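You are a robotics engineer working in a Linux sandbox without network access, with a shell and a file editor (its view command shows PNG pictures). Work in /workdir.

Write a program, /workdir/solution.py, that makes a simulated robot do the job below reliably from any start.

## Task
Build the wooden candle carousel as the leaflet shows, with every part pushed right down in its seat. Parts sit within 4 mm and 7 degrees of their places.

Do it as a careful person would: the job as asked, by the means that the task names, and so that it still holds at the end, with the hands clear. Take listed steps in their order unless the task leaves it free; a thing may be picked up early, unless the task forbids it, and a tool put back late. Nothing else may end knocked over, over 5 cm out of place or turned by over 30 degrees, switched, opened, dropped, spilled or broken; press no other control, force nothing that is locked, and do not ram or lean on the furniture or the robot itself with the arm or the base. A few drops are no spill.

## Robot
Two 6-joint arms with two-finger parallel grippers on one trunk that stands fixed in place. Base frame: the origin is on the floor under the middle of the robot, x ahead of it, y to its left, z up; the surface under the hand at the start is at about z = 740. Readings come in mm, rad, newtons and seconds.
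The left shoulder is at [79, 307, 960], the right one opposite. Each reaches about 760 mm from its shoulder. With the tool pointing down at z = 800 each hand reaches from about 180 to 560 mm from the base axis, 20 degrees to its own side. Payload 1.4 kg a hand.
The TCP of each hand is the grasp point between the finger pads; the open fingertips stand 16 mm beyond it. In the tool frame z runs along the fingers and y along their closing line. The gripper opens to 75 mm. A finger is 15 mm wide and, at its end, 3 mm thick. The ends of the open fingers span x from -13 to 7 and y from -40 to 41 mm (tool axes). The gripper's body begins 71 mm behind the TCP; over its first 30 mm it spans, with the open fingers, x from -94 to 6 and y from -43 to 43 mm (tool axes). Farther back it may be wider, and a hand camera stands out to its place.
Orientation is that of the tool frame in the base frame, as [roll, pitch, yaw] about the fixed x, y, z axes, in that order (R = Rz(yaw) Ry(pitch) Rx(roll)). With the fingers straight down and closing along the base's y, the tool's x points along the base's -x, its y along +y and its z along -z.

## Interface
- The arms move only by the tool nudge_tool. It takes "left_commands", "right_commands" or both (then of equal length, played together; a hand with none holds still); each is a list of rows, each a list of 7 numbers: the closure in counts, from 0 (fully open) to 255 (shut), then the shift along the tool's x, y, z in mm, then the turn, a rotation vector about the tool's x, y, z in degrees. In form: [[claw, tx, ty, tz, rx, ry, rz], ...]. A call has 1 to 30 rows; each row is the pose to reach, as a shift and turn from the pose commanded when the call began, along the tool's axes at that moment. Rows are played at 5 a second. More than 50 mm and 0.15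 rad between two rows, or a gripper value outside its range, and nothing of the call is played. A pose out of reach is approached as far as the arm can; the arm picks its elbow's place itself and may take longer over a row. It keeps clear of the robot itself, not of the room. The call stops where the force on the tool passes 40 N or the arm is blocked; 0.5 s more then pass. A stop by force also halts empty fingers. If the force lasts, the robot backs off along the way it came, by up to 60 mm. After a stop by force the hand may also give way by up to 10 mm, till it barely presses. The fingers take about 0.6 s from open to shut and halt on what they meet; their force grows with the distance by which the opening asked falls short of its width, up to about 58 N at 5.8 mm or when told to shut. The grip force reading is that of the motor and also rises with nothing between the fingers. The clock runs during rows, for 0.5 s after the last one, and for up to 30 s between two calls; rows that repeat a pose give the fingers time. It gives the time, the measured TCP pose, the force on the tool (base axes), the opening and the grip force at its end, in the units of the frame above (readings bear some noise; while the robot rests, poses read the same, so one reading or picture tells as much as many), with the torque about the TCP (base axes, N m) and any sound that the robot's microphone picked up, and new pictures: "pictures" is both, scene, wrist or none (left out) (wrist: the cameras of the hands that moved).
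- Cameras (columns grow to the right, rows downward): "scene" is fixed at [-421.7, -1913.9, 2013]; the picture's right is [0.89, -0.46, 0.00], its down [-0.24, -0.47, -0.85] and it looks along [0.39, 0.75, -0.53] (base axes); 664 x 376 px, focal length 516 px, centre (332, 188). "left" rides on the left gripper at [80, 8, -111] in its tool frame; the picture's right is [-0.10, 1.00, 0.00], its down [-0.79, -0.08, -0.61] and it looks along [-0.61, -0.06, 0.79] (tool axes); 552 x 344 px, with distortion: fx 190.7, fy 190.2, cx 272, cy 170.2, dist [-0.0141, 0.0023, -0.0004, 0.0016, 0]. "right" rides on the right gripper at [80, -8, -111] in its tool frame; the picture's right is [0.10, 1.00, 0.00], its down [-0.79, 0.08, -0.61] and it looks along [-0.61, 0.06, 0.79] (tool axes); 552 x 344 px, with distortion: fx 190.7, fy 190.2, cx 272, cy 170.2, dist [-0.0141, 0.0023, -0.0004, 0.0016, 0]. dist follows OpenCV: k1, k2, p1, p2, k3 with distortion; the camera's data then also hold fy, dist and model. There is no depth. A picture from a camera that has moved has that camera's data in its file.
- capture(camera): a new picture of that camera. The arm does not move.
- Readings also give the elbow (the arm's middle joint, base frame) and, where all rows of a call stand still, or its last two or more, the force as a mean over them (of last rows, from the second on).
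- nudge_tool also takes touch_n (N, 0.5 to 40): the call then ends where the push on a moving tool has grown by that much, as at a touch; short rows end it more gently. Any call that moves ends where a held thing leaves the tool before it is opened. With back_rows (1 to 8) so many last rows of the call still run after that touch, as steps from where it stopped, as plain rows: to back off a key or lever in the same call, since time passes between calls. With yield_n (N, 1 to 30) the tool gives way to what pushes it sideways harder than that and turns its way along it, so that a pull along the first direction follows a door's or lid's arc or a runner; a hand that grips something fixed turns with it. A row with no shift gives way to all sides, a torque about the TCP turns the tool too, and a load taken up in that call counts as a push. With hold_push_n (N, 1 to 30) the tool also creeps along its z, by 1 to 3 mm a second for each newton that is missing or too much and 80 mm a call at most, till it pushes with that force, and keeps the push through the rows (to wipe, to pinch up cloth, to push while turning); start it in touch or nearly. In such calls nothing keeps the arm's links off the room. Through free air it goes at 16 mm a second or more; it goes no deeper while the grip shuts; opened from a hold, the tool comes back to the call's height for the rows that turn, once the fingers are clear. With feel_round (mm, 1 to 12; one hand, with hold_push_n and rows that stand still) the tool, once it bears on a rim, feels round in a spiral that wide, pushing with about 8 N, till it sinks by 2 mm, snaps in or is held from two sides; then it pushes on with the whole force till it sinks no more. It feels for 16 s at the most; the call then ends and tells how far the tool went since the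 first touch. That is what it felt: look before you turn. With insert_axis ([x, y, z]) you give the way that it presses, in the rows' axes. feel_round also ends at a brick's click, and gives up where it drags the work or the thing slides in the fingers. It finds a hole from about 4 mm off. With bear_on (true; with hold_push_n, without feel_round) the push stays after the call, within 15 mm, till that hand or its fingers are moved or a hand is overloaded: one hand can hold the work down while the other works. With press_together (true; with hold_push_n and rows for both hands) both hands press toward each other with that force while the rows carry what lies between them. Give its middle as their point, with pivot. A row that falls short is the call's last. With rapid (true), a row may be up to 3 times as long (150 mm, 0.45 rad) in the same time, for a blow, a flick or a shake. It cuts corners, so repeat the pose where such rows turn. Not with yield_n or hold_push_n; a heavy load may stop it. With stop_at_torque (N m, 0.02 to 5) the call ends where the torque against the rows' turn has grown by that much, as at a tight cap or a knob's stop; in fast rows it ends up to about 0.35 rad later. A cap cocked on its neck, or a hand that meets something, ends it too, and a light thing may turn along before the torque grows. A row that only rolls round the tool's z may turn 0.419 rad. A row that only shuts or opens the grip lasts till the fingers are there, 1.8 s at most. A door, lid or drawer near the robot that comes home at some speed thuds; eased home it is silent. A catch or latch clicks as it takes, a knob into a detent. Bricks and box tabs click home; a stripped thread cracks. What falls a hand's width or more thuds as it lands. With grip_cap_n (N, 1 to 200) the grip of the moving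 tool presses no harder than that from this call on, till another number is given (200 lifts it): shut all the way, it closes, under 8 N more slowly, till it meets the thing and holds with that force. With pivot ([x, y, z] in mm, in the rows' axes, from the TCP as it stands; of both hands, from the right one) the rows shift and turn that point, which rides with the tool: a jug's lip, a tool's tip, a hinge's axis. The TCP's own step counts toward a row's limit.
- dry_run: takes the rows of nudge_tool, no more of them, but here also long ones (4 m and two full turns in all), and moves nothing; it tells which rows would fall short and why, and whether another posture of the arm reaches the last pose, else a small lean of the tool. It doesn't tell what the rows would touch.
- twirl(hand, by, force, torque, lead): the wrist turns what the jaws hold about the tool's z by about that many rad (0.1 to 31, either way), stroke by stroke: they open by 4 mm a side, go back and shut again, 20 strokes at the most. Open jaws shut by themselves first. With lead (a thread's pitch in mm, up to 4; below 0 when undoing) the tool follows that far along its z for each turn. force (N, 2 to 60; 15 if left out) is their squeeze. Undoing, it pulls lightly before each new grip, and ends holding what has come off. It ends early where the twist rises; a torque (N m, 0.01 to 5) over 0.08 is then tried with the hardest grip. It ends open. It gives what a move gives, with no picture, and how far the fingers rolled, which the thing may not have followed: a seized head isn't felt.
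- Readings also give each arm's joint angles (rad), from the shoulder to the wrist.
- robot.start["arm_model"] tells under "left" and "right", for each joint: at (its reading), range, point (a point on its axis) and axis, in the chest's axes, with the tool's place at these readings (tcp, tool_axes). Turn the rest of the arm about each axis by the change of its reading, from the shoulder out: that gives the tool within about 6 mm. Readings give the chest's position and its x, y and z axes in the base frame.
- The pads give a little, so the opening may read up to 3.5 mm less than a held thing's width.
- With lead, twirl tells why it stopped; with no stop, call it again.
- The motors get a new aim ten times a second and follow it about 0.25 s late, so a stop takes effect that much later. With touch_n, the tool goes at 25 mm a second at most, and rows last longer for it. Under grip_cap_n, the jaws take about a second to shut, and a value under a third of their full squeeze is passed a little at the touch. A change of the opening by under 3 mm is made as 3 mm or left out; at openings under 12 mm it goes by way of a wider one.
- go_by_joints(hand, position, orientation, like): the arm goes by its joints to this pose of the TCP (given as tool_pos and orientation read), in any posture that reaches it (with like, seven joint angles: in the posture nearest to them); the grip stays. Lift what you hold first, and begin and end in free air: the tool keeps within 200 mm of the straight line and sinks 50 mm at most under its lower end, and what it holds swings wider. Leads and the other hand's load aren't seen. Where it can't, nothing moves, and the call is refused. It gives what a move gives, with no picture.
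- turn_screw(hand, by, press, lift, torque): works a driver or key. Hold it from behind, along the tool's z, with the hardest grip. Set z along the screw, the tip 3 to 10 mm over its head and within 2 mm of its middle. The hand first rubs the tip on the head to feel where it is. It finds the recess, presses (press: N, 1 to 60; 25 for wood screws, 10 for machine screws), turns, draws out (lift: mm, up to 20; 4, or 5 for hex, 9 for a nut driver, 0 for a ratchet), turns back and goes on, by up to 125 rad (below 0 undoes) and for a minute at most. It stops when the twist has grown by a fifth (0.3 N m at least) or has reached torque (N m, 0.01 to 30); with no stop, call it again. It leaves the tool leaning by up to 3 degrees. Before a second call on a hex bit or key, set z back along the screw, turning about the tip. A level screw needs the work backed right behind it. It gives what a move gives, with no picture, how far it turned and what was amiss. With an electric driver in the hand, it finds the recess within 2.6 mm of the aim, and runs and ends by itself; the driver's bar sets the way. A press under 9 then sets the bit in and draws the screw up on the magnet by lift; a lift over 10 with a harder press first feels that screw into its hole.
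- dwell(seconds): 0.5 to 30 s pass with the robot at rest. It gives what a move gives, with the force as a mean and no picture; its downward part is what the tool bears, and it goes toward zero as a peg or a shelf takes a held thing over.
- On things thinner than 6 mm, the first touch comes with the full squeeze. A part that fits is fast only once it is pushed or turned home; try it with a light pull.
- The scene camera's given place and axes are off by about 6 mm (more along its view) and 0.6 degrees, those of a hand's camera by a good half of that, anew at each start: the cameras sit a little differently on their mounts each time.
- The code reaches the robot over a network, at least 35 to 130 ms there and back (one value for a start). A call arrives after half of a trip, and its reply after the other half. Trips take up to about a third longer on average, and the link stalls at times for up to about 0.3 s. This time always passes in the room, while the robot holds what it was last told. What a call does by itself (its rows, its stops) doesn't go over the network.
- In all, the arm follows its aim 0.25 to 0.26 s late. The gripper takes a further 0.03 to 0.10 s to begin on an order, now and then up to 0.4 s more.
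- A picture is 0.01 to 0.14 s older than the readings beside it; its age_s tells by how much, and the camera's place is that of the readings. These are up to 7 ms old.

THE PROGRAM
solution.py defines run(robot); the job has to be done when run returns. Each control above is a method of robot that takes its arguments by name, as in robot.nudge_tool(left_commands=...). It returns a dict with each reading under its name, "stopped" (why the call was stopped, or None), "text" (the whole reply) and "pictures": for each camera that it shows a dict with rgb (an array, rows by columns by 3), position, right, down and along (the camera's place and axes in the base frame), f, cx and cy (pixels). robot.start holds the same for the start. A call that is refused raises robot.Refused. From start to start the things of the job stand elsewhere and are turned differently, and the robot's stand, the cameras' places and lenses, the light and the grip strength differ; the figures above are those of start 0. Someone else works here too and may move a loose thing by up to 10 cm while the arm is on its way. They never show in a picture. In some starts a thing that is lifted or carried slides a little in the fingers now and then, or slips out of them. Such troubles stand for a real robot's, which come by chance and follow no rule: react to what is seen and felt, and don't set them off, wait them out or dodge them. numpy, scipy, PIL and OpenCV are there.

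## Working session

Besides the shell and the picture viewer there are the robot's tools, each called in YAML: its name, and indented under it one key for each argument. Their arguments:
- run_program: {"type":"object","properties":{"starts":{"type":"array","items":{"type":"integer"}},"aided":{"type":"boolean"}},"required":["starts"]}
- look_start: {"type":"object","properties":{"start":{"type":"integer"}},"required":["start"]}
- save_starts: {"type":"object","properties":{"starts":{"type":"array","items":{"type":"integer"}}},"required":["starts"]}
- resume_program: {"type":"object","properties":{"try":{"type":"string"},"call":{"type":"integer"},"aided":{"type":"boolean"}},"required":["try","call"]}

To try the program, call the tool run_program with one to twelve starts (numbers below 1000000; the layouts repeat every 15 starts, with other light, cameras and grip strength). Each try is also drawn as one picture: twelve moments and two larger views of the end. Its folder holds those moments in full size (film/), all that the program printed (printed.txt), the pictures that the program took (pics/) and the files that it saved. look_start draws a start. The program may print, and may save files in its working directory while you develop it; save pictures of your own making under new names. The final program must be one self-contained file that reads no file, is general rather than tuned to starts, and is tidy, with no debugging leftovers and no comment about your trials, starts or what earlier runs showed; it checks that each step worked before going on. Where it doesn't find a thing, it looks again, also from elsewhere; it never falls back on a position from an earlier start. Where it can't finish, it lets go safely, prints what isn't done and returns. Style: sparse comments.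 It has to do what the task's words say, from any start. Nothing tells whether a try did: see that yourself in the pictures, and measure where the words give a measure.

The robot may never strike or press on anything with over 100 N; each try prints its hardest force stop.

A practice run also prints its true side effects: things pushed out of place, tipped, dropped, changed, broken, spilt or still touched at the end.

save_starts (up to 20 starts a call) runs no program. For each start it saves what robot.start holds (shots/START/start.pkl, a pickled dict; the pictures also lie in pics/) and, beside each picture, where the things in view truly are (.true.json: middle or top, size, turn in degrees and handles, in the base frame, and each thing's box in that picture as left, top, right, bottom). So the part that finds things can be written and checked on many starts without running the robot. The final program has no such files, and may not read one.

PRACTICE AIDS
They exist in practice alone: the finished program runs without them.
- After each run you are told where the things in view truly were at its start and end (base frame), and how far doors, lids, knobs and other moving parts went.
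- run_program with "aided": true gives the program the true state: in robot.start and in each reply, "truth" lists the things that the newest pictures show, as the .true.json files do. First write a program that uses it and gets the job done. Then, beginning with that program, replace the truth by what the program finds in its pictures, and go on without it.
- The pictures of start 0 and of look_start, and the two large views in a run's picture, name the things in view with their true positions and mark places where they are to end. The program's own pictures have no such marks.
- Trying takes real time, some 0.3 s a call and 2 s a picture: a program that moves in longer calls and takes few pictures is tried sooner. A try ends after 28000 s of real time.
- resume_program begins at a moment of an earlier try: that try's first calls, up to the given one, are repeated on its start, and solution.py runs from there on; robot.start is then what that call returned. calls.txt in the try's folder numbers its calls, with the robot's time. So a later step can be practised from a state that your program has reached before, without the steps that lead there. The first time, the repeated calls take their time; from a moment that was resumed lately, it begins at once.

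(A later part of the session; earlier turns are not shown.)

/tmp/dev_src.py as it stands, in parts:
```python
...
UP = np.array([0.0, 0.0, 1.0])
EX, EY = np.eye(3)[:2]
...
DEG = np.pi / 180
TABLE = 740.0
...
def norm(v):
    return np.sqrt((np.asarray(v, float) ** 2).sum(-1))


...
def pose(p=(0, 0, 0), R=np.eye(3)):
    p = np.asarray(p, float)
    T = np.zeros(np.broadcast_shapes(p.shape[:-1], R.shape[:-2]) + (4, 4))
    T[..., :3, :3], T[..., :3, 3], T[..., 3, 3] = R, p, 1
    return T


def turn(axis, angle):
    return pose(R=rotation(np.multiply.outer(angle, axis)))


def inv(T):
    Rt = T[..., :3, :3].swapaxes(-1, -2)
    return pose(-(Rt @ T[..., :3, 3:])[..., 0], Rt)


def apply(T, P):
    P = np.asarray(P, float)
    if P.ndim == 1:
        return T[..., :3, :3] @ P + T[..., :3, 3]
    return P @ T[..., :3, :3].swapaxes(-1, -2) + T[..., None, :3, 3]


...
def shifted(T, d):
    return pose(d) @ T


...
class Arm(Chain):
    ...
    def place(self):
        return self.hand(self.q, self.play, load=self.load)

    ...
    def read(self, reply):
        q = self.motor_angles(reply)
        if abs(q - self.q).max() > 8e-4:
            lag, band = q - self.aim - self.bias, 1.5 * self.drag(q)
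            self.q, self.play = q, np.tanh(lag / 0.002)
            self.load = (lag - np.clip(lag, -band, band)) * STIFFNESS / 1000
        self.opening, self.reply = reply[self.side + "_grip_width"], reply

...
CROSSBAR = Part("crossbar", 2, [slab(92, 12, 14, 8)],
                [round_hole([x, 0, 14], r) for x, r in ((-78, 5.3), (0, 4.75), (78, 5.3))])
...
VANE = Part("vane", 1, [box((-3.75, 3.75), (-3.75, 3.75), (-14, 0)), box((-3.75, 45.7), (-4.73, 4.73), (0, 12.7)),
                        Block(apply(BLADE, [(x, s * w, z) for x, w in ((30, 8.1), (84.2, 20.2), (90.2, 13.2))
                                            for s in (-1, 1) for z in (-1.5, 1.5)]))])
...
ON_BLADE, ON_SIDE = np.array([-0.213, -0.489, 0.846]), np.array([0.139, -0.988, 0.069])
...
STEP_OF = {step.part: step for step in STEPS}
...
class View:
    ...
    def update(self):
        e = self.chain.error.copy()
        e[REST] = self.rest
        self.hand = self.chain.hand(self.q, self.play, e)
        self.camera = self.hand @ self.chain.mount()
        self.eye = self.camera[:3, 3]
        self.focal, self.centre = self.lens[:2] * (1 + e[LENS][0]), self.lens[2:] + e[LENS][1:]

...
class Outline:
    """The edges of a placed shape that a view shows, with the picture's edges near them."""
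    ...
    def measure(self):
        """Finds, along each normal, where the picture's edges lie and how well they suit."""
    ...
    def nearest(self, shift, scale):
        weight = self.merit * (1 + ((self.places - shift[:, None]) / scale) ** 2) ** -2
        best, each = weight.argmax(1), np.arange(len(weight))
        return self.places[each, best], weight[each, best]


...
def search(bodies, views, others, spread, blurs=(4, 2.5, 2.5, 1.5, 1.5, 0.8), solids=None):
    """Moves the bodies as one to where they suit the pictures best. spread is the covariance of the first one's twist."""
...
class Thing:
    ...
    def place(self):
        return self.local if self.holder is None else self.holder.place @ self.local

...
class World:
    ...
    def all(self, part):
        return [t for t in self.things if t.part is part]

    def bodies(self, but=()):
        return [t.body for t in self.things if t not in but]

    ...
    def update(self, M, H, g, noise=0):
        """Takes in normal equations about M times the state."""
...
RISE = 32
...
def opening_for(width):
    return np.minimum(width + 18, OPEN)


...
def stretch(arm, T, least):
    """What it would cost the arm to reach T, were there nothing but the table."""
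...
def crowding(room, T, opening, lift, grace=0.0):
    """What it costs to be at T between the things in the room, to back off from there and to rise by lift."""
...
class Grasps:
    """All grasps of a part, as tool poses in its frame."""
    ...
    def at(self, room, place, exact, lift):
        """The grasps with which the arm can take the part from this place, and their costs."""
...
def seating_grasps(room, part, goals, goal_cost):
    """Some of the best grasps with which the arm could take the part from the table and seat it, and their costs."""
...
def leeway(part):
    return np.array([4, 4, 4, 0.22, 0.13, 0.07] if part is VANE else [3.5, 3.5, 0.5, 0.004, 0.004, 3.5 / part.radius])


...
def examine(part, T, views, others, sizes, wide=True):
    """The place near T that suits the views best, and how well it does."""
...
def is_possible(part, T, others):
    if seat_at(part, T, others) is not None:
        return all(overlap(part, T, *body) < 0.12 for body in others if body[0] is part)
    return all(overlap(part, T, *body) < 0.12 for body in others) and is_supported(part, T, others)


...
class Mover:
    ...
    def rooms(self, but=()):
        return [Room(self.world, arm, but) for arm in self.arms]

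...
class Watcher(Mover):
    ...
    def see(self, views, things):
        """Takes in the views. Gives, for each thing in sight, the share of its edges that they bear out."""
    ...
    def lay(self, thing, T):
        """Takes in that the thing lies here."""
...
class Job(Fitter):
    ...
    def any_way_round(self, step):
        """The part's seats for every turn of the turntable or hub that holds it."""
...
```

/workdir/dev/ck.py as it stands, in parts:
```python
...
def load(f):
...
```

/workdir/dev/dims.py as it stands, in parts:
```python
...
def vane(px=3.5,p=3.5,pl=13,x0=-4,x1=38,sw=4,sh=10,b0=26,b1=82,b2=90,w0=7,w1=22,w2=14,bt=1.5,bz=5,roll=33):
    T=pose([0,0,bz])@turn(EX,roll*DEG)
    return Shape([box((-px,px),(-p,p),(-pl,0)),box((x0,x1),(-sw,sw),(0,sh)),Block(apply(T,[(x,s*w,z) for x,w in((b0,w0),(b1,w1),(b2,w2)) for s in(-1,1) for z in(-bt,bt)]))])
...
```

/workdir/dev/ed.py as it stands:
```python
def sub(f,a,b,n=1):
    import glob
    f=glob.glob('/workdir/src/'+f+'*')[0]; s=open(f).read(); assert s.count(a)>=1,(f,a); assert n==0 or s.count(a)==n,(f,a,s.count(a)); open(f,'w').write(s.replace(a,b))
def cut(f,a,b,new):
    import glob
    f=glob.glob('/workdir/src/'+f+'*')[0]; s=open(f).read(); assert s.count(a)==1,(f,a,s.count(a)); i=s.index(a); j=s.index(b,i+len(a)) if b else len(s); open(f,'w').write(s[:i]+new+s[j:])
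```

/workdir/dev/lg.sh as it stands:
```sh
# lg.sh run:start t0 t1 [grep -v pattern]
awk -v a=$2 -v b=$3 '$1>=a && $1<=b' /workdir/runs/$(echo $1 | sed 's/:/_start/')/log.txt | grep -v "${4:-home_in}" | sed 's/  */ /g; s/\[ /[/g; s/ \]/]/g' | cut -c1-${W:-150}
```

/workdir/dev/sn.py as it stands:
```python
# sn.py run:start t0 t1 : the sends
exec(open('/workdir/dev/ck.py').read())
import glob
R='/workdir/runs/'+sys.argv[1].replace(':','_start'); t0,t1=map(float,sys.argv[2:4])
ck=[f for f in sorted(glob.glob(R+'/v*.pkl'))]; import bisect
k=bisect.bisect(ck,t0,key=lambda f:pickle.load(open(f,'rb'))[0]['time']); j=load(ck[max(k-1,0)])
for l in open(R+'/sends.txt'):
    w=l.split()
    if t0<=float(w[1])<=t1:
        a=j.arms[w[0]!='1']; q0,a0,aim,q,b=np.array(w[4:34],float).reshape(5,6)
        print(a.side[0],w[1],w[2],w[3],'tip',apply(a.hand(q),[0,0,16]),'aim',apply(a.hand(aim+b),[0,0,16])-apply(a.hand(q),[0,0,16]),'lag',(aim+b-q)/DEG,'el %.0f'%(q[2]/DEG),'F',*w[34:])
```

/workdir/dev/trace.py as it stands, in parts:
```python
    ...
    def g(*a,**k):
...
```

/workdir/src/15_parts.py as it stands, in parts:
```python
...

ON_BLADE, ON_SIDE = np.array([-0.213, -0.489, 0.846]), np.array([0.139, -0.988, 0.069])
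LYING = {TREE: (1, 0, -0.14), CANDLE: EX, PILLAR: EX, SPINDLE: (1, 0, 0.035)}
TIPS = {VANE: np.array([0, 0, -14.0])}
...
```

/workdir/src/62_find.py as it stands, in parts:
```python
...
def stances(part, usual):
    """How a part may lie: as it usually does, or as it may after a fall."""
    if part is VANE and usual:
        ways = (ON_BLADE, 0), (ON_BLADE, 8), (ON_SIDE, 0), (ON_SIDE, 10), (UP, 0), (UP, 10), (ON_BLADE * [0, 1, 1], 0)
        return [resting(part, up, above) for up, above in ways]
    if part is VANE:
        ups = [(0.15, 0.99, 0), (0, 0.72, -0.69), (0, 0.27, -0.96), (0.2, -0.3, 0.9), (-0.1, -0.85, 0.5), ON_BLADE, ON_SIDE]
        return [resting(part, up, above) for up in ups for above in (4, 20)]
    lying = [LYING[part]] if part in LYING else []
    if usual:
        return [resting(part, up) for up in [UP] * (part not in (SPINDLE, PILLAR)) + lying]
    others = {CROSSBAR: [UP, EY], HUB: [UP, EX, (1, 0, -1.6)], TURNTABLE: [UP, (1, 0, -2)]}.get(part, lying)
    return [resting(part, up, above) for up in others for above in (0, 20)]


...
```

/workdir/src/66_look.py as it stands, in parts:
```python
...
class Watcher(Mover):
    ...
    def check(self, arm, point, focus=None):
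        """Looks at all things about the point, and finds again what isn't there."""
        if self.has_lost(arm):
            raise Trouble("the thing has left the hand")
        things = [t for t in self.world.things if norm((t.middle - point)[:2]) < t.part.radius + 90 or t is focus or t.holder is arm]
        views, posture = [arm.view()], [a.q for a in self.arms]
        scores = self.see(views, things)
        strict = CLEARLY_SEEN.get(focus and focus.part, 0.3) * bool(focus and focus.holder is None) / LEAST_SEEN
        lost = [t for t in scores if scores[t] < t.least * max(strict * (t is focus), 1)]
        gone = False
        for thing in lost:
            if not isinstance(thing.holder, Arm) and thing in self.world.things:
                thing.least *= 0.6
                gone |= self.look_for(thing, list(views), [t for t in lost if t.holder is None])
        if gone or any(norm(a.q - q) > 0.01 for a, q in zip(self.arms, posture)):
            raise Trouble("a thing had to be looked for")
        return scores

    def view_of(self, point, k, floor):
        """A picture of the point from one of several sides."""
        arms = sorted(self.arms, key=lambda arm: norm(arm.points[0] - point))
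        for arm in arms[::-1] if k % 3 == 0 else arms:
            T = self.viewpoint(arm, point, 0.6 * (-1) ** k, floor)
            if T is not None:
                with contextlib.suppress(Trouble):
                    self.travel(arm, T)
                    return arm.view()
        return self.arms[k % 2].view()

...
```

View /workdir/v/a.png

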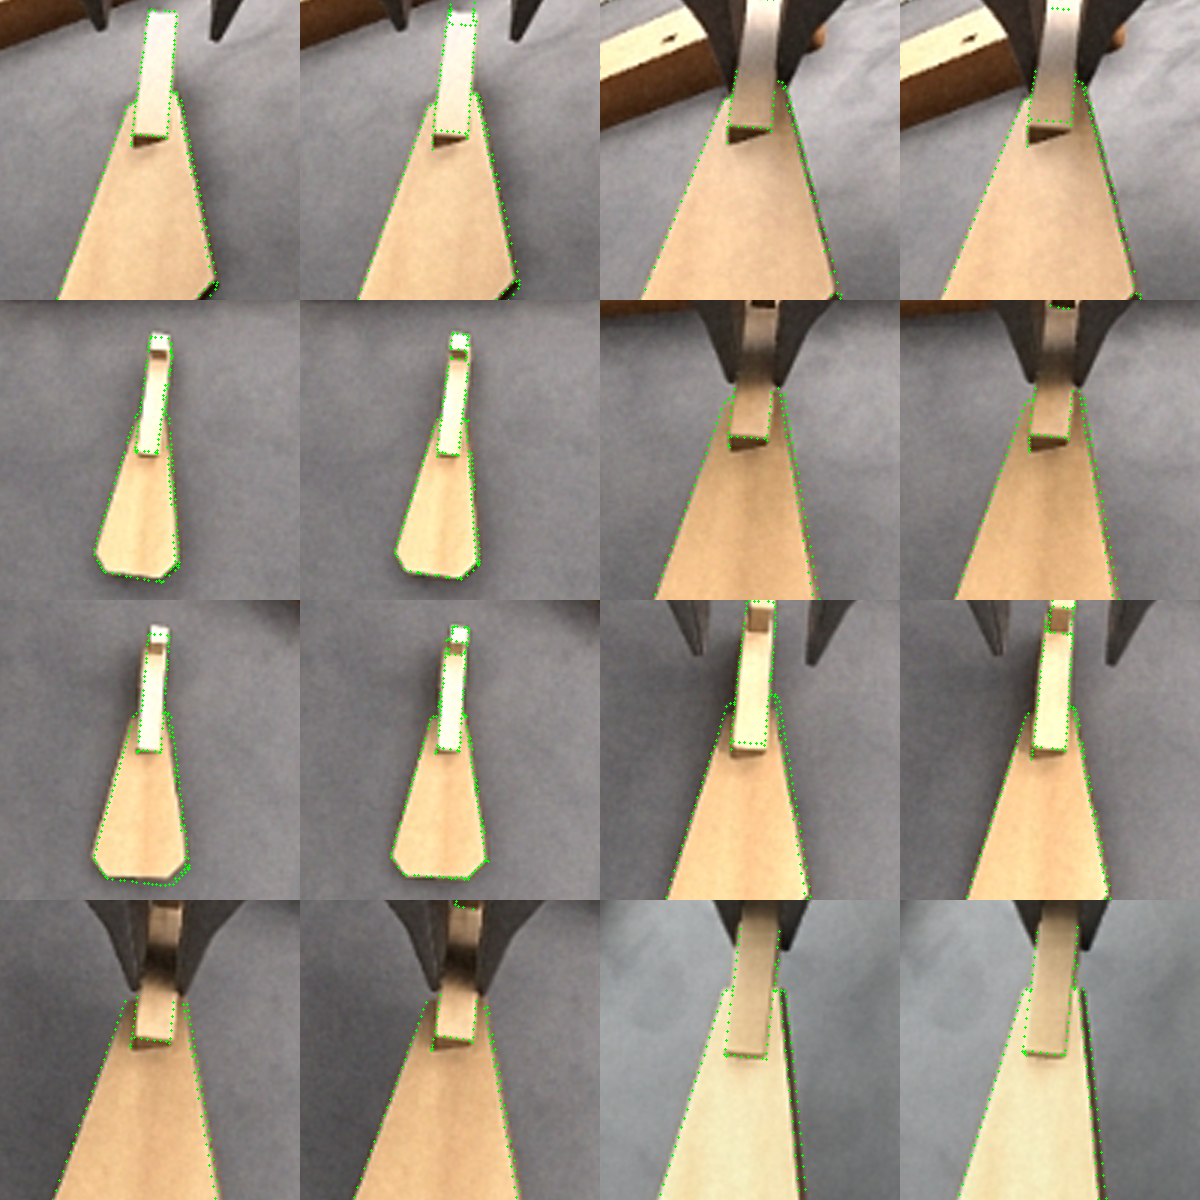

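```bash
cd /workdir; export OMP_NUM_THREADS=1 OPENBLAS_NUM_THREADS=1; cat > /tmp/t4.py <<'EOF'
exec(open('/workdir/dev/ck.py').read())
import re,time
note=lambda *a:None
FLIP=pose(UP*13.7)@turn(EX,np.pi)
def tenon(view,T,others):
    o=Outline(view,VANE,T,others,1.5)
    if len(o.P)<3: return 0,0
    o.measure(); w=o.nearest(np.zeros(len(o.P)),1.2)[1][apply(inv(T),o.P)[:,2]<-2]
    return len(w),round(float(w.sum()/(len(w)+3)),2)
for s in sys.argv[1:]:
    d='/workdir/runs/036_start%s/'%s; L=open(d+'log.txt').read().split('\n'); last=[]; on=False
    for l in L:
        if ' grasp vane' in l: on=True; last=[]
        m=re.search(r'see#\d+ v(\d+) ',l)
        if m and on: last.append(int(m.group(1)))
        if 'TROUBLE' in l: on=False
        if 'in hand' in l and on:
            on=False; out=[]
            for n in last[-3:-1]:
                j=load(d+'v%04d.pkl'%n); j.seen=lambda *a:None; t=min(j.world.all(VANE),key=lambda t:norm(t.middle-apply(j.a.place,UP*40)))
                sc=j.see([j.v],[t]).get(t,0); j.v.update(); o=j.world.bodies([t])
                if t.holder is not None: continue
                F=t.place@FLIP
                best=max((examine(VANE,shifted(F,UP*z),[j.v],o,leeway(VANE)) for z in (0,TABLE-apply(F,VANE.corners)[:,2].min())),key=lambda r:r[1])
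                own=examine(VANE,t.place,[j.v],o,leeway(VANE))
                out.append('%d %.2f %.2f flip %+.2f %s%s'%(n,sc,own[1],best[1]-max(sc,own[1]),tenon(j.v,best[0],o),' <<<' if best[1]>max(sc,own[1])-.02 else ''))
            if out: print(s,' | '.join(out),flush=True)
EOF
(python3 /tmp/t4.py 14 2 5 10| cat) & (python3 /tmp/t4.py 13 6 8 11 | cat); wait
```

```text
13 198 0.49 0.47 flip -0.03 (36, 0.34)
14 281 0.58 0.45 flip -0.15 (42, 0.27) | 282 0.60 0.57 flip -0.11 (45, 0.35)
13 266 0.65 0.66 flip -0.05 (41, 0.33) | 267 0.57 0.62 flip -0.01 (43, 0.51) <<<
14 295 0.67 0.68 flip -0.06 (36, 0.4) | 296 0.70 0.70 flip -0.11 (41, 0.46)
14 309 0.51 0.46 flip -0.06 (38, 0.29) | 310 0.50 0.52 flip -0.09 (41, 0.24)
13 311 0.54 0.54 flip -0.11 (41, 0.14) | 312 0.61 0.60 flip -0.06 (45, 0.28)
14 332 0.66 0.65 flip -0.03 (42, 0.32) | 333 0.64 0.56 flip -0.12 (44, 0.39)
13 325 0.65 0.66 flip -0.11 (40, 0.19) | 326 0.67 0.69 flip -0.16 (51, 0.21)
14 346 0.69 0.69 flip -0.15 (37, 0.22) | 347 0.73 0.73 flip -0.17 (32, 0.27)
13 336 0.72 0.74 flip -0.10 (37, 0.25) | 337 0.77 0.80 flip -0.13 (48, 0.11)
14 354 0.62 0.64 flip -0.21 (42, 0.49) | 355 0.68 0.69 flip -0.19 (39, 0.18)
13 350 0.66 0.64 flip -0.22 (46, 0.21) | 351 0.62 0.60 flip -0.23 (52, 0.16)
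14 359 0.66 0.68 flip -0.13 (43, 0.16) | 360 0.74 0.75 flip -0.15 (46, 0.28)
13 356 0.75 0.78 flip -0.19 (47, 0.09) | 357 0.78 0.77 flip -0.17 (49, 0.07)
14 385 0.71 0.71 flip -0.01 (34, 0.47) <<< | 386 0.52 0.68 flip +0.02 (43, 0.53) <<<
6 241 0.60 0.61 flip -0.09 (38, 0.35) | 242 0.60 0.48 flip -0.12 (43, 0.17)
14 391 0.58 0.71 flip -0.03 (35, 0.49) | 392 0.63 0.73 flip -0.01 (42, 0.49) <<<
6 267 0.56 0.61 flip -0.14 (40, 0.1) | 268 0.71 0.71 flip -0.19 (46, 0.16)
2 233 0.75 0.74 flip -0.13 (43, 0.33) | 234 0.76 0.73 flip -0.16 (46, 0.4)
6 283 0.64 0.67 flip -0.19 (39, 0.27) | 284 0.57 0.65 flip -0.11 (40, 0.42)
6 301 0.58 0.58 flip -0.09 (40, 0.21) | 302 0.65 0.65 flip -0.13 (52, 0.2)
2 247 0.72 0.68 flip -0.21 (41, 0.26) | 248 0.73 0.60 flip -0.20 (47, 0.06)
6 306 0.54 0.53 flip -0.17 (40, 0.43) | 307 0.55 0.54 flip -0.20 (48, 0.31)
2 261 0.66 0.66 flip -0.18 (40, 0.1) | 262 0.69 0.69 flip -0.10 (48, 0.15)
6 320 0.56 0.58 flip -0.20 (36, 0.1) | 321 0.65 0.64 flip -0.27 (37, 0.09)
2 275 0.71 0.70 flip -0.18 (34, 0.21) | 276 0.71 0.62 flip -0.20 (33, 0.2)
6 325 0.62 0.63 flip -0.32 (45, 0.36) | 326 0.52 0.54 flip -0.22 (45, 0.25)
2 280 0.70 0.70 flip -0.17 (36, 0.16) | 281 0.74 0.66 flip -0.20 (48, 0.25)
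2 294 0.65 0.59 flip -0.18 (47, 0.27) | 295 0.68 0.68 flip -0.18 (56, 0.17)
8 188 0.72 0.72 flip -0.12 (18, 0.5) | 189 0.79 0.80 flip -0.19 (47, 0.24)
2 305 0.57 0.58 flip -0.11 (44, 0.16) | 306 0.55 0.55 flip -0.09 (46, 0.16)
8 244 0.56 0.62 flip -0.07 (39, 0.24) | 245 0.63 0.56 flip -0.12 (45, 0.11)
2 319 0.63 0.62 flip -0.13 (37, 0.24) | 320 0.58 0.58 flip -0.12 (31, 0.29)
8 258 0.61 0.60 flip -0.19 (35, 0.08) | 259 0.61 0.62 flip -0.06 (46, 0.25)
2 333 0.57 0.53 flip -0.19 (39, 0.17) | 334 0.53 0.54 flip -0.10 (49, 0.17)
8 272 0.62 0.63 flip -0.11 (38, 0.35) | 273 0.68 0.56 flip -0.14 (44, 0.39)
5 231 0.69 0.70 flip -0.09 (38, 0.38) | 232 0.71 0.61 flip -0.10 (42, 0.54)
8 286 0.67 0.68 flip -0.11 (44, 0.4) | 287 0.68 0.67 flip -0.04 (45, 0.29)
5 245 0.57 0.57 flip -0.18 (36, 0.29) | 246 0.58 0.54 flip -0.11 (43, 0.26)
8 300 0.66 0.67 flip -0.13 (34, 0.34) | 301 0.80 0.81 flip -0.15 (25, 0.54)
5 273 0.63 0.64 flip -0.10 (43, 0.19) | 274 0.58 0.55 flip -0.07 (43, 0.16)
8 305 0.78 0.78 flip -0.15 (37, 0.33) | 306 0.84 0.84 flip -0.17 (50, 0.25)
8 310 0.53 0.50 flip -0.08 (40, 0.11) | 311 0.58 0.61 flip -0.08 (47, 0.16)
5 304 0.54 0.53 flip -0.11 (34, 0.28) | 305 0.51 0.45 flip -0.13 (43, 0.23)
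8 324 0.81 0.81 flip -0.14 (43, 0.3) | 325 0.80 0.74 flip -0.18 (47, 0.19)
8 329 0.66 0.71 flip -0.11 (40, 0.21) | 330 0.69 0.75 flip -0.09 (52, 0.18)
10 246 0.74 0.76 flip -0.24 (44, 0.2) | 247 0.78 0.74 flip -0.21 (46, 0.2)
11 202 0.70 0.73 flip -0.18 (48, 0.19) | 203 0.73 0.73 flip -0.13 (51, 0.22)
10 260 0.59 0.59 flip -0.13 (45, 0.18) | 261 0.59 0.62 flip -0.06 (46, 0.1)
10 277 0.70 0.70 flip -0.14 (45, 0.17) | 278 0.67 0.67 flip -0.09 (45, 0.12)
11 289 0.73 0.75 flip -0.05 (37, 0.29) | 290 0.71 0.75 flip -0.14 (43, 0.17)
10 305 0.52 0.57 flip -0.11 (37, 0.16) | 306 0.60 0.46 flip -0.17 (29, 0.07)
11 303 0.74 0.77 flip -0.11 (35, 0.28) | 304 0.66 0.78 flip -0.21 (43, 0.22)
10 313 0.56 0.61 flip -0.14 (32, 0.1) | 314 0.64 0.65 flip -0.05 (45, 0.13)
10 327 0.59 0.61 flip -0.09 (27, 0.24) | 328 0.63 0.65 flip -0.16 (48, 0.31)
11 317 0.73 0.73 flip -0.10 (31, 0.29) | 318 0.74 0.75 flip -0.15 (45, 0.13)
11 331 0.59 0.51 flip -0.07 (40, 0.31) | 332 0.52 0.47 flip -0.08 (37, 0.19)
10 344 0.60 0.64 flip -0.11 (39, 0.16) | 345 0.61 0.62 flip -0.04 (47, 0.19)
11 345 0.62 0.66 flip -0.05 (38, 0.43) | 346 0.64 0.68 flip -0.17 (47, 0.2)
```

```bash
cd /workdir; export OMP_NUM_THREADS=1 OPENBLAS_NUM_THREADS=1; cat > /tmp/e3.py <<'EOF'
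exec(open('/workdir/dev/ed.py').read())
sub('15_','''ON_BLADE, ON_SIDE = np.array([-0.213, -0.489, 0.846]), np.array([0.139, -0.988, 0.069])
''','''ON_BLADE, ON_SIDE, ON_BACK = np.array([(-0.213, -0.489, 0.846), (0.139, -0.988, 0.069), (0, 0.27, -0.96)])
UPSIDE_DOWN = pose(UP * 13.7) @ turn(EX, np.pi)
''')
sub('62_','(UP, 10), (ON_BLADE * [0, 1, 1], 0)','(UP, 10), (ON_BLADE * [0, 1, 1], 0), (ON_BACK, 0)')
sub('62_','(0, 0.27, -0.96), (0.2, -0.3, 0.9), (-0.1, -0.85, 0.5), ON_BLADE, ON_SIDE]','(0.2, -0.3, 0.9), (-0.1, -0.85, 0.5), ON_BLADE, ON_SIDE, ON_BACK]')
sub('66_','''        gone = False
        for thing in lost:''','''        gone = focus in scores and focus.part is VANE and focus.holder is None and self.turn_over(focus, views, scores[focus])
        for thing in [] if gone else lost:''')
sub('66_','''    def view_of(self''','''    def turn_over(self, vane, views, score):
        """A vane looks much the same upside down. Tells whether the views show it to lie the other way up."""
        T, others = vane.place @ UPSIDE_DOWN, self.world.bodies([vane])
        for drop in (0, TABLE - apply(T, VANE.corners)[:, 2].min()):
            twin, merit = examine(VANE, shifted(T, UP * drop), views, others, leeway(VANE))
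            if merit > max(score + 0.06, 0.52) and is_possible(VANE, twin, others):
                #D note("  turned over", round(score, 2), round(merit, 2))
                self.lay(vane, twin)
                return True
        return False

    def view_of(self''')
EOF
python3 /tmp/e3.py; P='home_in\|see#\|homed\|  seen\|at grasp\|lookout\|sunk\|pressed\|eased\|resync'; W=140 sh dev/lg.sh 036:9 1700 1990 "$P"; echo; W=140 sh dev/lg.sh 036:8 890 1015 "$P"; echo;  W=140 sh dev/lg.sh 036:11 1130 1440 "$P"
```

```text
1706.0 touch [0.6 -1. 0.9] [-0.3 0.7 -0.7] Fz 4.1 w 12.8
1707.7 slid [-0.1 -0.5 -2.1] [-0. 0.1 -0.2] Fz -1.9 w 12.8
1711.2 entered? [-0.5 -1. -10.6] [-0.7 0.7 0.] Fz -0.1 w 12.8
1718.9 ## ck 30 cpu 731 real 3657 rss 231 347
1718.9 direct left c0.6 w14 at [0. -1. 46.] tilt 37->38 from [360. 378. 742.] to [387. -23. 759.]
1718.9 grasp candle left c0.6 w14 at [0. -1. 46.] tilt 37->38 from [360. 378. 742.] to [387. -23. 759.]
1741.4 width 12.8 of 13.7
1743.1 in hand [0. -0.8 0. -1.8 -0.8 -0.4] 12.8
1743.1 seat candle [386.7 -23.5 759.1] 0.0
1760.3 touch [0.4 0.5 0.6] [-0.2 0.6 -0.9] Fz 3.9 w 12.8
1761.9 slid [-0.2 -1. -0.4] [-0. 0.2 -0.3] Fz -0.2 w 12.8
1765.4 entered? [-0.4 -0. -10.8] [1.3 0.1 -1.] Fz -0.1 w 12.8
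1773.1 ## ck 31 cpu 737 real 3792 rss 231 347
1773.1 direct none
1773.1 fetch none
1790.9 ## ck 32 cpu 739 real 3822 rss 192 347
1790.9 direct none
1790.9 fetch none
1790.9 drag crossbar right [638.7 -389.5 746.4] [-2.4 -36.7 0.] tilt 41.26
1818.9 ## ck 33 cpu 744 real 3870 rss 195 347
1818.9 direct none
1818.9 fetch none
1818.9 grasp vane right c7.4 w14 at [22. -12. 9.] tilt 11->49 from [604. -344. 746.] to [488. -268. 758.]
1854.2 width 12.0 of 13.8
1855.8 in hand [-0.7 2. -2.5 12.4 1.3 2.3] 12.0
1855.8 set down vane [526.2 -302. 758.5] 5.2
1871.6 ## ck 34 cpu 759 real 3994 rss 209 347
1871.6 direct none
1871.6 fetch none
1871.6 drag crossbar right [635.5 -419. 746.8] [-25.4 -19. 0.] tilt 45.86
1903.5 ## ck 35 cpu 762 real 4059 rss 215 347
1903.5 direct none
1903.5 fetch none
1903.5 grasp vane right c2.2 w15 at [7. -2. 9.] tilt 17->18 from [521. -297. 754.] to [536. -266. 754.]
1931.5 width 9.2 of 14.5
1933.2 in hand [0.6 0.8 -2.9 -27.8 5.1 0.3] 9.2
1933.2 set down vane [488.6 -245.5 756.6] 2.7
1944.7 ## ck 36 cpu 775 real 4145 rss 205 347
1944.7 direct none
1944.7 fetch none
1944.7 drag crossbar right [601.9 -435.9 746.5] [-53.5 17.1 0.] tilt 36.6
1973.3 ## ck 37 cpu 780 real 4202 rss 201 347
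1973.3 END cpu 780

 898.6 ## ck 14 cpu 144 real 1582 rss 209 350
 898.6 direct none
 898.6 fetch none
 898.6 drag crossbar right [608.8 -279.6 746.] [-42.2 5.5 0.] tilt 28.49
 911.1 look for crossbar [609.2 -280. 746.]
 911.1 found 0 0.86 [654.1 -309.2 746.1]
 911.1 TROUBLE Trouble('a thing had to be looked for')
 911.1 ## ck 15 cpu 151 real 1612 rss 208 350
 913.6 ## ck 16 cpu 151 real 1615 rss 147 350
 913.6 direct none
 913.6 fetch none
 913.6 drag crossbar right [654.4 -309.2 745.8] [-80.1 36. 0.] tilt 35.76
 924.4 TROUBLE Trouble('the thing has moved')
 924.4 ## ck 17 cpu 156 real 1635 rss 208 350
 926.0 ## ck 18 cpu 156 real 1637 rss 147 350
 926.0 direct none
 926.0 fetch none
 926.0 drag crossbar right [676.3 -324.4 745.5] [-106.6 57. 0.] tilt 43.83
 952.2 look for crossbar [556.7 -267.6 745.3]
 952.2 found 0 0.88 [675.1 -323.9 746.2]
 952.2 ## ck 19 cpu 163 real 1672 rss 209 350
 952.2 direct none
 952.2 fetch none
 952.2 drag crossbar right [675.1 -323.5 746.] [-92.7 92.2 0.] tilt 44.76
 984.3 ## ck 20 cpu 169 real 1720 rss 211 350
 984.3 direct right c5.6 w24 at [42. 0. 19.] tilt 15->15 from [582. -231. 739.] to [327. -62. 880.]
 984.3 grasp crossbar right c5.6 w24 at [42. 0. 19.] tilt 15->15 from [582. -231. 739.] to [327. -62. 880.]
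1011.3 width 23.2 of 24.0
1011.3 TROUBLE Stopped('out of reach')
1011.3 ## ck 21 cpu 169 real 1751 rss 170 350
1012.9 seat crossbar [327. -61.7 880.] 0.2

1133.2 ## ck 16 cpu 151 real 1944 rss 199 347
1133.2 direct none
1133.2 fetch none
1133.2 drag crossbar right [635.2 -34.3 746.6] [-88.3 -107.8 0.] tilt 47.42
1170.5 look for crossbar [535.9 -149.6 746.5]
1170.5 found 0 0.57 [631.4 -44.3 747.7]
1178.4 found 1 0.51 [628.8 -113.6 746.5]
1183.0 found 2 0.5 [631.7 -49.2 747.1]
1183.0 ## ck 17 cpu 160 real 2013 rss 239 347
1183.0 direct none
1183.0 fetch none
1183.0 drag crossbar right [633.6 -36. 746.2] [-89.5 -101.7 0.] tilt 48.05
1218.9 ## ck 18 cpu 166 real 2077 rss 199 347
1218.9 direct none
1218.9 fetch right c3.2 w24 at [-50. 0. 19.] tilt 23->23 from [547. -140. 740.] to [601. -182. 740.]
1218.9 grasp crossbar right c3.2 w24 at [-50. 0. 19.] tilt 23->23 from [547. -140. 740.] to [601. -182. 740.]
1243.0 width 22.9 of 24.0
1244.6 in hand [0.1 0.1 1. -0.8 -0.8 -0.2] 22.9
1244.6 set down crossbar [601. -182.4 740.] -4.0
1256.6 ## ck 19 cpu 171 real 2139 rss 199 347
1256.6 direct none
1256.6 fetch right c3.0 w24 at [-63. 0. 19.] tilt 30->30 from [601. -185. 740.] to [598. -97. 740.]
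1256.6 grasp crossbar right c3.0 w24 at [-63. 0. 19.] tilt 30->30 from [601. -185. 740.] to [598. -97. 740.]
1274.8 width 22.9 of 24.0
1276.4 in hand [-0.1 -0. 2.4 -0.4 -0.5 -0.4] 22.9
1276.4 set down crossbar [598. -97. 740.] -3.9
1287.4 ## ck 20 cpu 175 real 2186 rss 199 347
1287.4 direct none
1287.4 fetch right c3.0 w24 at [-51. 0. 19.] tilt 30->30 from [596. -99. 740.] to [569. -176. 740.]
1287.4 grasp crossbar right c3.0 w24 at [-51. 0. 19.] tilt 30->30 from [596. -99. 740.] to [569. -176. 740.]
1302.7 width 22.9 of 24.0
1304.3 in hand [-0.4 -0.1 -0. -0.2 -0.3 0.2] 22.9
1304.3 set down crossbar [569.3 -176.4 740.] -3.9
1315.3 ## ck 21 cpu 179 real 2230 rss 202 347
1315.3 direct none
1315.3 fetch right c2.6 w24 at [-60. 0. 20.] tilt 15->15 from [566. -178. 740.] to [581. -174. 740.]
1315.3 grasp crossbar right c2.6 w24 at [-60. 0. 20.] tilt 15->15 from [566. -178. 740.] to [581. -174. 740.]
1333.9 width 23.2 of 24.0
1335.5 in hand [-0.5 -0.1 -0.7 0.2 -0.5 -0.3] 23.2
1335.5 set down crossbar [580.9 -174.3 740.] -4.0
1346.4 ## ck 22 cpu 183 real 2279 rss 199 347
1346.4 direct none
1346.4 fetch right c2.7 w24 at [-60. 0. 20.] tilt 15->15 from [579. -177. 740.] to [575. -162. 740.]
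1346.4 grasp crossbar right c2.7 w24 at [-60. 0. 20.] tilt 15->15 from [579. -177. 740.] to [575. -162. 740.]
1366.9 width 23.2 of 24.0
1368.5 in hand [-0.7 -0.1 0.4 -0.3 1. 0.5] 23.2
1368.5 set down crossbar [575. -161.5 740.] -4.0
1379.3 ## ck 23 cpu 188 real 2333 rss 200 347
1379.3 direct none
1379.3 fetch right c2.6 w24 at [-60. 0. 20.] tilt 15->15 from [574. -164. 740.] to [574. -169. 740.]
1379.3 grasp crossbar right c2.6 w24 at [-60. 0. 20.] tilt 15->15 from [574. -164. 740.] to [574. -169. 740.]
1404.7 width 23.2 of 24.0
1406.4 in hand [0.4 -0. -0.5 -0.6 0.1 0.6] 23.2
1406.4 set down crossbar [574.1 -169.4 740.] -4.0
1417.2 ## ck 24 cpu 193 real 2380 rss 200 347
1417.2 direct right c1.8 w24 at [-42. 0. 17.] tilt 45->45 from [573. -171. 740.] to [354. 212. 880.]
1417.2 grasp crossbar right c1.8 w24 at [-42. 0. 17.] tilt 45->45 from [573. -171. 740.] to [354. 212. 880.]
1432.1 width 22.9 of 24.0
1433.7 in hand [0.8 0. 1.2 -0. -0.6 -0.4] 22.9
1433.7 seat crossbar [353.7 211.5 879.8] 0.3
```

```bash
cd /workdir; export OMP_NUM_THREADS=1 OPENBLAS_NUM_THREADS=1; python3 dev/sn.py 036:8 932 945 | cat; echo; python3 dev/sn.py 036:8 960 975 | cat; echo; python3 dev/sn.py 036:11 1145 1162 | cat; echo; python3 dev/sn.py 036:11 1195 1210 | cat; python3 dev/ck.py runs/036_start11/ck016.pkl runs/036_start11/ck019.pkl runs/036_start9/ck031.pkl runs/036_start8/ck018.pkl
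```

```text
r 932.9 6 follow tip [ 634.5 -320.5  866.4] aim [ 1.4 -0.8  8.9] lag [-0.3 -1.1  0.4 -0.5 -0.6  0.5] el 83 F 3.7 -0.1 -0.8
r 934.5 4 follow tip [ 672.2 -318.6  776.6] aim [ 1.7  2.6 -3.4] lag [ 0.2  0.7 -0.3 -0.5  0.1  0.5] el 74 F -4.1 -0.4 1.0
r 936.0 4 follow tip [ 670.2 -318.7  756.6] aim [ -2.8   0.6 -10.3] lag [ 0.   1.   0.4 -0.9 -0.   0.2] el 74 F -1.3 -0.6 0.3
r 936.9 2 step tip [ 673.9 -318.9  759.7] aim [2.  0.1 0.8] lag [ 0.   0.1  0.  -0.6 -0.   0. ] el 74 F -3.2 -0.5 0.4
r 941.5 20 follow tip [ 553.  -260.9  743. ] aim [-18.1   3.9 -10. ] lag [ 0.6 -0.2  1.3  2.2 -0.   0.7] el 111 F 3.7 -0.4 0.2
r 942.4 2 relax tip [ 553.6 -262.2  743.2] aim [-0.6  1.3 -0.2] lag [ 0.2 -0.   0.   0.1  0.   0.1] el 111 F -1.2 0.0 0.4
r 943.8 4 follow tip [ 553.1 -264.3  768.6] aim [ 4.9 -0.4  9.3] lag [-0.1 -0.9 -0.7  0.7 -0.   0. ] el 111 F -0.2 0.6 -2.6

r 961.6 11 follow tip [ 640.4 -322.2  867.8] aim [-0.1 -4.7  7.9] lag [-0.3 -1.3  0.9 -0.7  0.6  0.6] el 81 F 5.9 -0.4 -0.3
r 962.8 1 grip tip [ 640.3 -324.   867.5] aim [ 0.5 -2.6  8.8] lag [-0.1 -1.2  0.5 -0.3  0.4  0.3] el 82 F 3.9 -1.0 0.2
r 964.5 4 follow tip [ 675.5 -318.8  776.9] aim [ 3.   0.6 -3.4] lag [ 0.2  0.9 -0.8 -0.3  0.6  0.4] el 72 F -5.3 -0.1 0.8
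r 965.7 3 follow tip [ 679.6 -320.5  763.5] aim [ -4.3  -0.1 -14. ] lag [ 0.1  1.3  0.2 -0.3  0.5  0.1] el 72 F -2.0 -0.2 2.5
r 966.6 2 step tip [ 676.4 -319.1  757.1] aim [ -2.9   1.7 -10.3] lag [ 0.   1.1 -0.  -0.3 -0.4  0. ] el 72 F -2.8 -0.3 1.2
r 967.6 2 step tip [ 678.9 -320.4  759.4] aim [1.4 1.  0.4] lag [ 0.1  0.1 -0.  -0.4  0.   0. ] el 72 F -1.3 -0.2 -0.7
r 968.5 2 step tip [ 678.7 -318.9  759.6] aim [-0.   1.3  0.2] lag [-0.   0.  -0.  -0.  -0.4  0. ] el 72 F -0.8 -0.2 -0.3
r 973.3 21 follow tip [ 582.3 -226.   756. ] aim [-27.3   4.6 -21.9] lag [0.9 0.6 1.8 3.  0.  0.1] el 106 F 3.0 -1.3 2.0
r 974.3 2 relax tip [ 583.5 -227.4  757.1] aim [-1.2  1.3 -1.1] lag [ 0.1  0.1  0.   0.2 -0.2  0. ] el 106 F -2.0 -0.5 0.3

r 1145.5 1 grip tip [604.2 -68.3 864.9] aim [2.2 0.5 9.9] lag [-0.1 -1.   0.4 -0.8 -0.3  0.5] el 83 F 1.6 1.0 -0.3
r 1147.3 4 follow tip [637.7 -47.1 774.4] aim [ 1.3  4.4 -2. ] lag [ 0.6  0.5 -0.2 -0.8  0.9  0.5] el 70 F -4.2 -0.9 0.8
r 1148.7 3 follow tip [637.2 -46.8 757.1] aim [ -3.7   1.9 -11.4] lag [ 0.5  0.9  0.8 -1.4  0.8  0.3] el 70 F -0.5 -0.7 1.4
r 1149.8 2 step tip [640.3 -45.2 761.3] aim [1.3 3.2 2.5] lag [ 0.1  0.   0.  -0.9 -0.4  0. ] el 70 F -5.0 -1.0 -0.3
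r 1150.8 2 step tip [640.7 -44.5 760.7] aim [ -4.    0.9 -12.4] lag [ 0.   1.4 -0.  -0.6 -0.6 -0. ] el 70 F -3.1 -2.0 1.6
r 1155.8 22 follow tip [ 539.5 -160.3  741.8] aim [-10.2  -5.7  -8.5] lag [-0.4  0.1  1.   1.2  0.2 -0.6] el 110 F 3.3 1.1 -0.5
r 1156.9 2 relax tip [ 539.5 -159.6  741.9] aim [ 0.  -0.8 -0.1] lag [-0.1 -0.  -0.1  0.2  0.  -0.1] el 110 F 3.3 -0.2 -1.7
r 1158.3 4 follow tip [ 540.5 -159.2  768.9] aim [-2.6  0.1  3.1] lag [ 0.  -0.8  0.3  0.9 -0.  -0. ] el 110 F 2.4 0.9 -4.0
r 1160.0 5 follow tip [ 539.8 -159.8  803.8] aim [4.7 0.6 9.9] lag [ 0.  -0.9 -0.7  0.7  0.1  0.1] el 109 F -1.0 0.6 -1.8
r 1161.2 1 grip tip [ 540.1 -160.1  804.6] aim [4.6 0.9 9.6] lag [ 0.1 -0.8 -0.7  0.6  0.1  0.1] el 109 F 0.1 -0.5 -2.3

r 1195.4 1 grip tip [609.7 -59.8 862.3] aim [0.2 2.  0.2] lag [ 0.1  0.1 -0.2 -0.1 -0.4 -0.2] el 81 F -0.1 -0.6 -0.4
r 1197.1 4 follow tip [637.1 -34.7 775.7] aim [ 5.4  2.  -2.3] lag [ 0.1  1.4 -2.   0.1  0.4  0.4] el 70 F -2.3 -2.1 1.6
r 1199.2 3 follow tip [641.9 -36.4 778.7] aim [-0.8 -3.1 -8.7] lag [-0.1  1.1 -0.7  0.7  0.3  0.1] el 69 F -5.0 -1.3 1.1
r 1200.8 4 follow tip [639.3 -34.1 759.4] aim [ -2.9  -0.5 -12.8] lag [ 0.1  1.3  0.1 -0.7  0.1 -0.1] el 69 F -0.3 -0.9 0.6
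r 1201.9 2 step tip [644.2 -34.9 762.4] aim [1.9 1.2 2.3] lag [ 0.1 -0.  -0.1 -0.4  0.2  0. ] el 70 F 0.0 -0.7 0.4
r 1202.9 2 step tip [643.3 -33.6 762.4] aim [-0.2  1.   0.1] lag [ 0.   0.  -0.1 -0.  -0.3  0. ] el 70 F 2.1 0.6 -0.3
r 1207.8 21 follow tip [ 548.4 -139.   751.8] aim [-22.8 -12.9 -20.3] lag [-0.8  0.3  1.3  4.2 -0.2 -0.2] el 112 F 3.4 3.3 1.9
r 1208.8 2 relax tip [ 549.1 -138.2  752.7] aim [-0.7 -0.9 -0.9] lag [-0.   0.  -0.2  0.7  0.1  0. ] el 112 F 2.1 0.3 0.4
```

View /workdir/v/a.png

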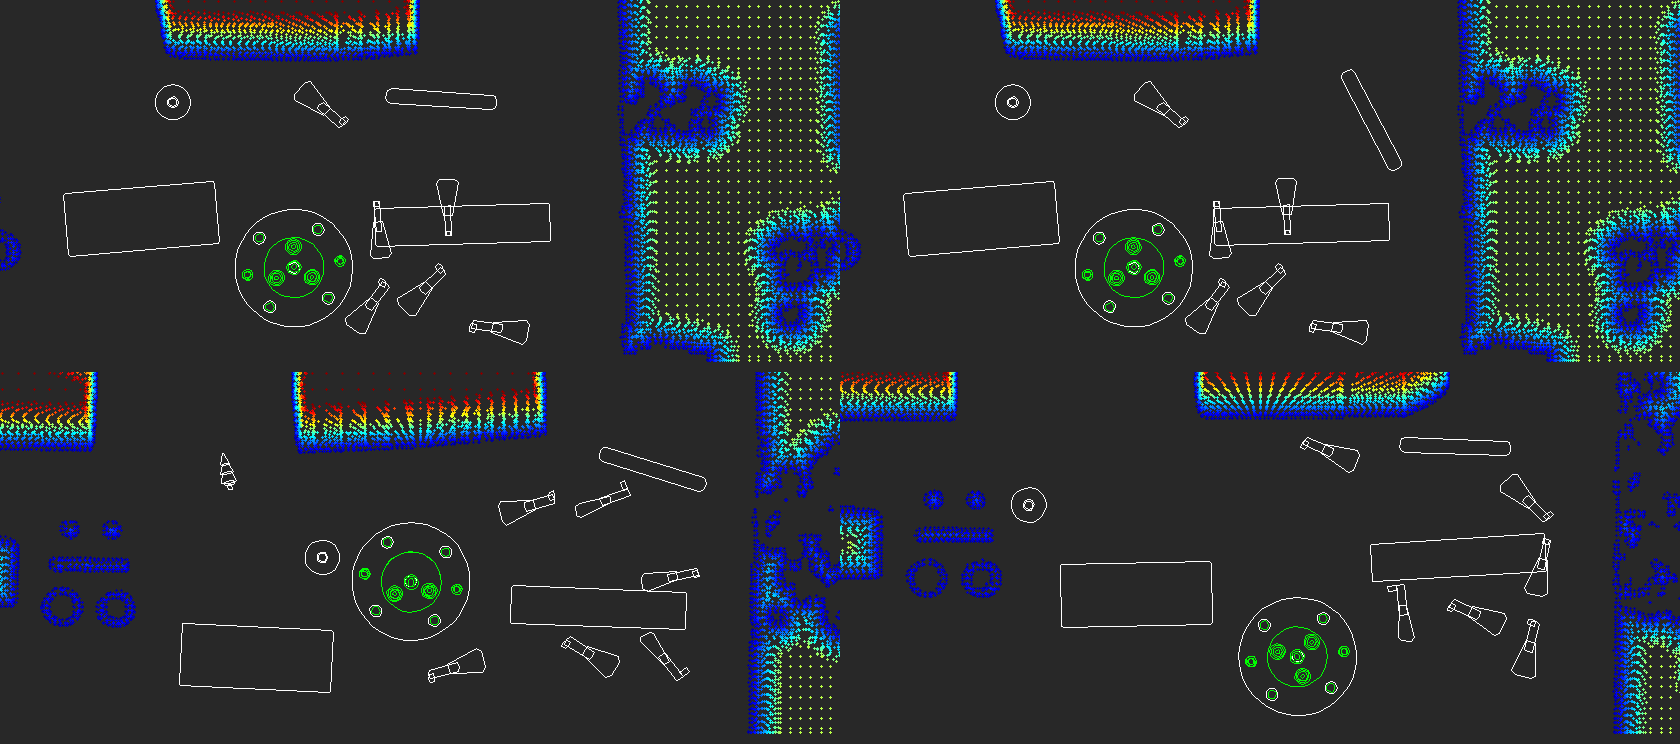

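```bash
cd /workdir; export OMP_NUM_THREADS=1 OPENBLAS_NUM_THREADS=1; cat > /tmp/t5.py <<'EOF'
exec(open('/workdir/dev/ck.py').read())
for c in (19,20,22,24):
    j=load('/workdir/runs/036_start11/ck0%d.pkl'%c); t,=j.world.all(CROSSBAR); st=STEP_OF[CROSSBAR]
    goals,gc=j.any_way_round(st); g=Grasps(CROSSBAR)
    print(c,t.place[:3,3].round(),np.arctan2(t.place[1,0],t.place[0,0])/DEG)
    for room in j.rooms([t]):
        k,cost=seating_grasps(room,CROSSBAR,goals,gc); o=np.argsort(cost)[:40]; k,cost=k[o],cost[o]
        T=t.place@g.poses[k]; s=stretch(room.arm,T,0.03); cr=crowding(room,T,opening_for(g.width[k]),RISE)
        ok=np.isfinite(s)
        print(' ',room.arm.side,len(k),cost[:3].round(1),'reach',ok.sum(),[(g.poses[i,:3,3].round().tolist(),round(np.arccos(-g.poses[i,2,2])/DEG),round(a,1),round(b,1),round(c_,1)) for i,a,b,c_ in zip(k[ok],cost[ok],s[ok],cr[ok])][:4])
        k2,c2=g.at(room,t.place,True,RISE); print('    at',len(k2),np.isin(k[ok],k2).sum())
EOF
python3 /tmp/t5.py | cat
```

```text
19 [ 601. -185.  740.] 27.673055569658786
  left 32 [1.4 1.5 1.5] reach 0 []
    at 0 0
  right 18 [1.4 1.4 1.6] reach 9 [([-31.0, 0.0, 16.0], 52, np.float64(1.4), np.float64(0.0), np.float64(inf)), ([-43.0, 0.0, 16.0], 52, np.float64(1.6), np.float64(0.0), np.float64(inf)), ([-42.0, 0.0, 17.0], 45, np.float64(1.7), np.float64(0.0), np.float64(inf)), ([-54.0, 0.0, 17.0], 45, np.float64(1.7), np.float64(0.0), np.float64(inf))]
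    at 23 0
20 [596. -99. 740.] 53.897889430212096
  left 32 [1.4 1.4 1.6] reach 0 []
    at 0 0
  right 18 [1.4 1.4 1.6] reach 9 [([-31.0, 0.0, 16.0], 52, np.float64(1.4), np.float64(0.2), np.float64(inf)), ([-43.0, 0.0, 16.0], 52, np.float64(1.6), np.float64(0.2), np.float64(inf)), ([-42.0, 0.0, 17.0], 45, np.float64(1.7), np.float64(0.2), np.float64(inf)), ([-54.0, 0.0, 17.0], 45, np.float64(1.7), np.float64(0.2), np.float64(inf))]
    at 16 0
22 [ 579. -177.  740.] 29.771157067118324
  left 32 [1.4 1.4 1.5] reach 0 []
    at 0 0
  right 18 [1.4 1.4 1.6] reach 9 [([-31.0, 0.0, 16.0], 52, np.float64(1.4), np.float64(0.1), np.float64(inf)), ([-43.0, 0.0, 16.0], 52, np.float64(1.6), np.float64(0.1), np.float64(inf)), ([-42.0, 0.0, 17.0], 45, np.float64(1.7), np.float64(0.0), np.float64(inf)), ([-54.0, 0.0, 17.0], 45, np.float64(1.7), np.float64(0.0), np.float64(inf))]
    at 29 0
24 [ 573. -171.  740.] 32.78702791593226
  left 32 [1.6 1.6 1.6] reach 0 []
    at 0 0
  right 18 [1.4 1.4 1.6] reach 9 [([-31.0, 0.0, 16.0], 52, np.float64(1.4), np.float64(0.1), np.float64(inf)), ([-43.0, 0.0, 16.0], 52, np.float64(1.6), np.float64(0.1), np.float64(inf)), ([-42.0, 0.0, 17.0], 45, np.float64(1.7), np.float64(0.1), np.float64(0.0)), ([-54.0, 0.0, 17.0], 45, np.float64(1.7), np.float64(0.1), np.float64(0.0))]
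    at 40 4
```

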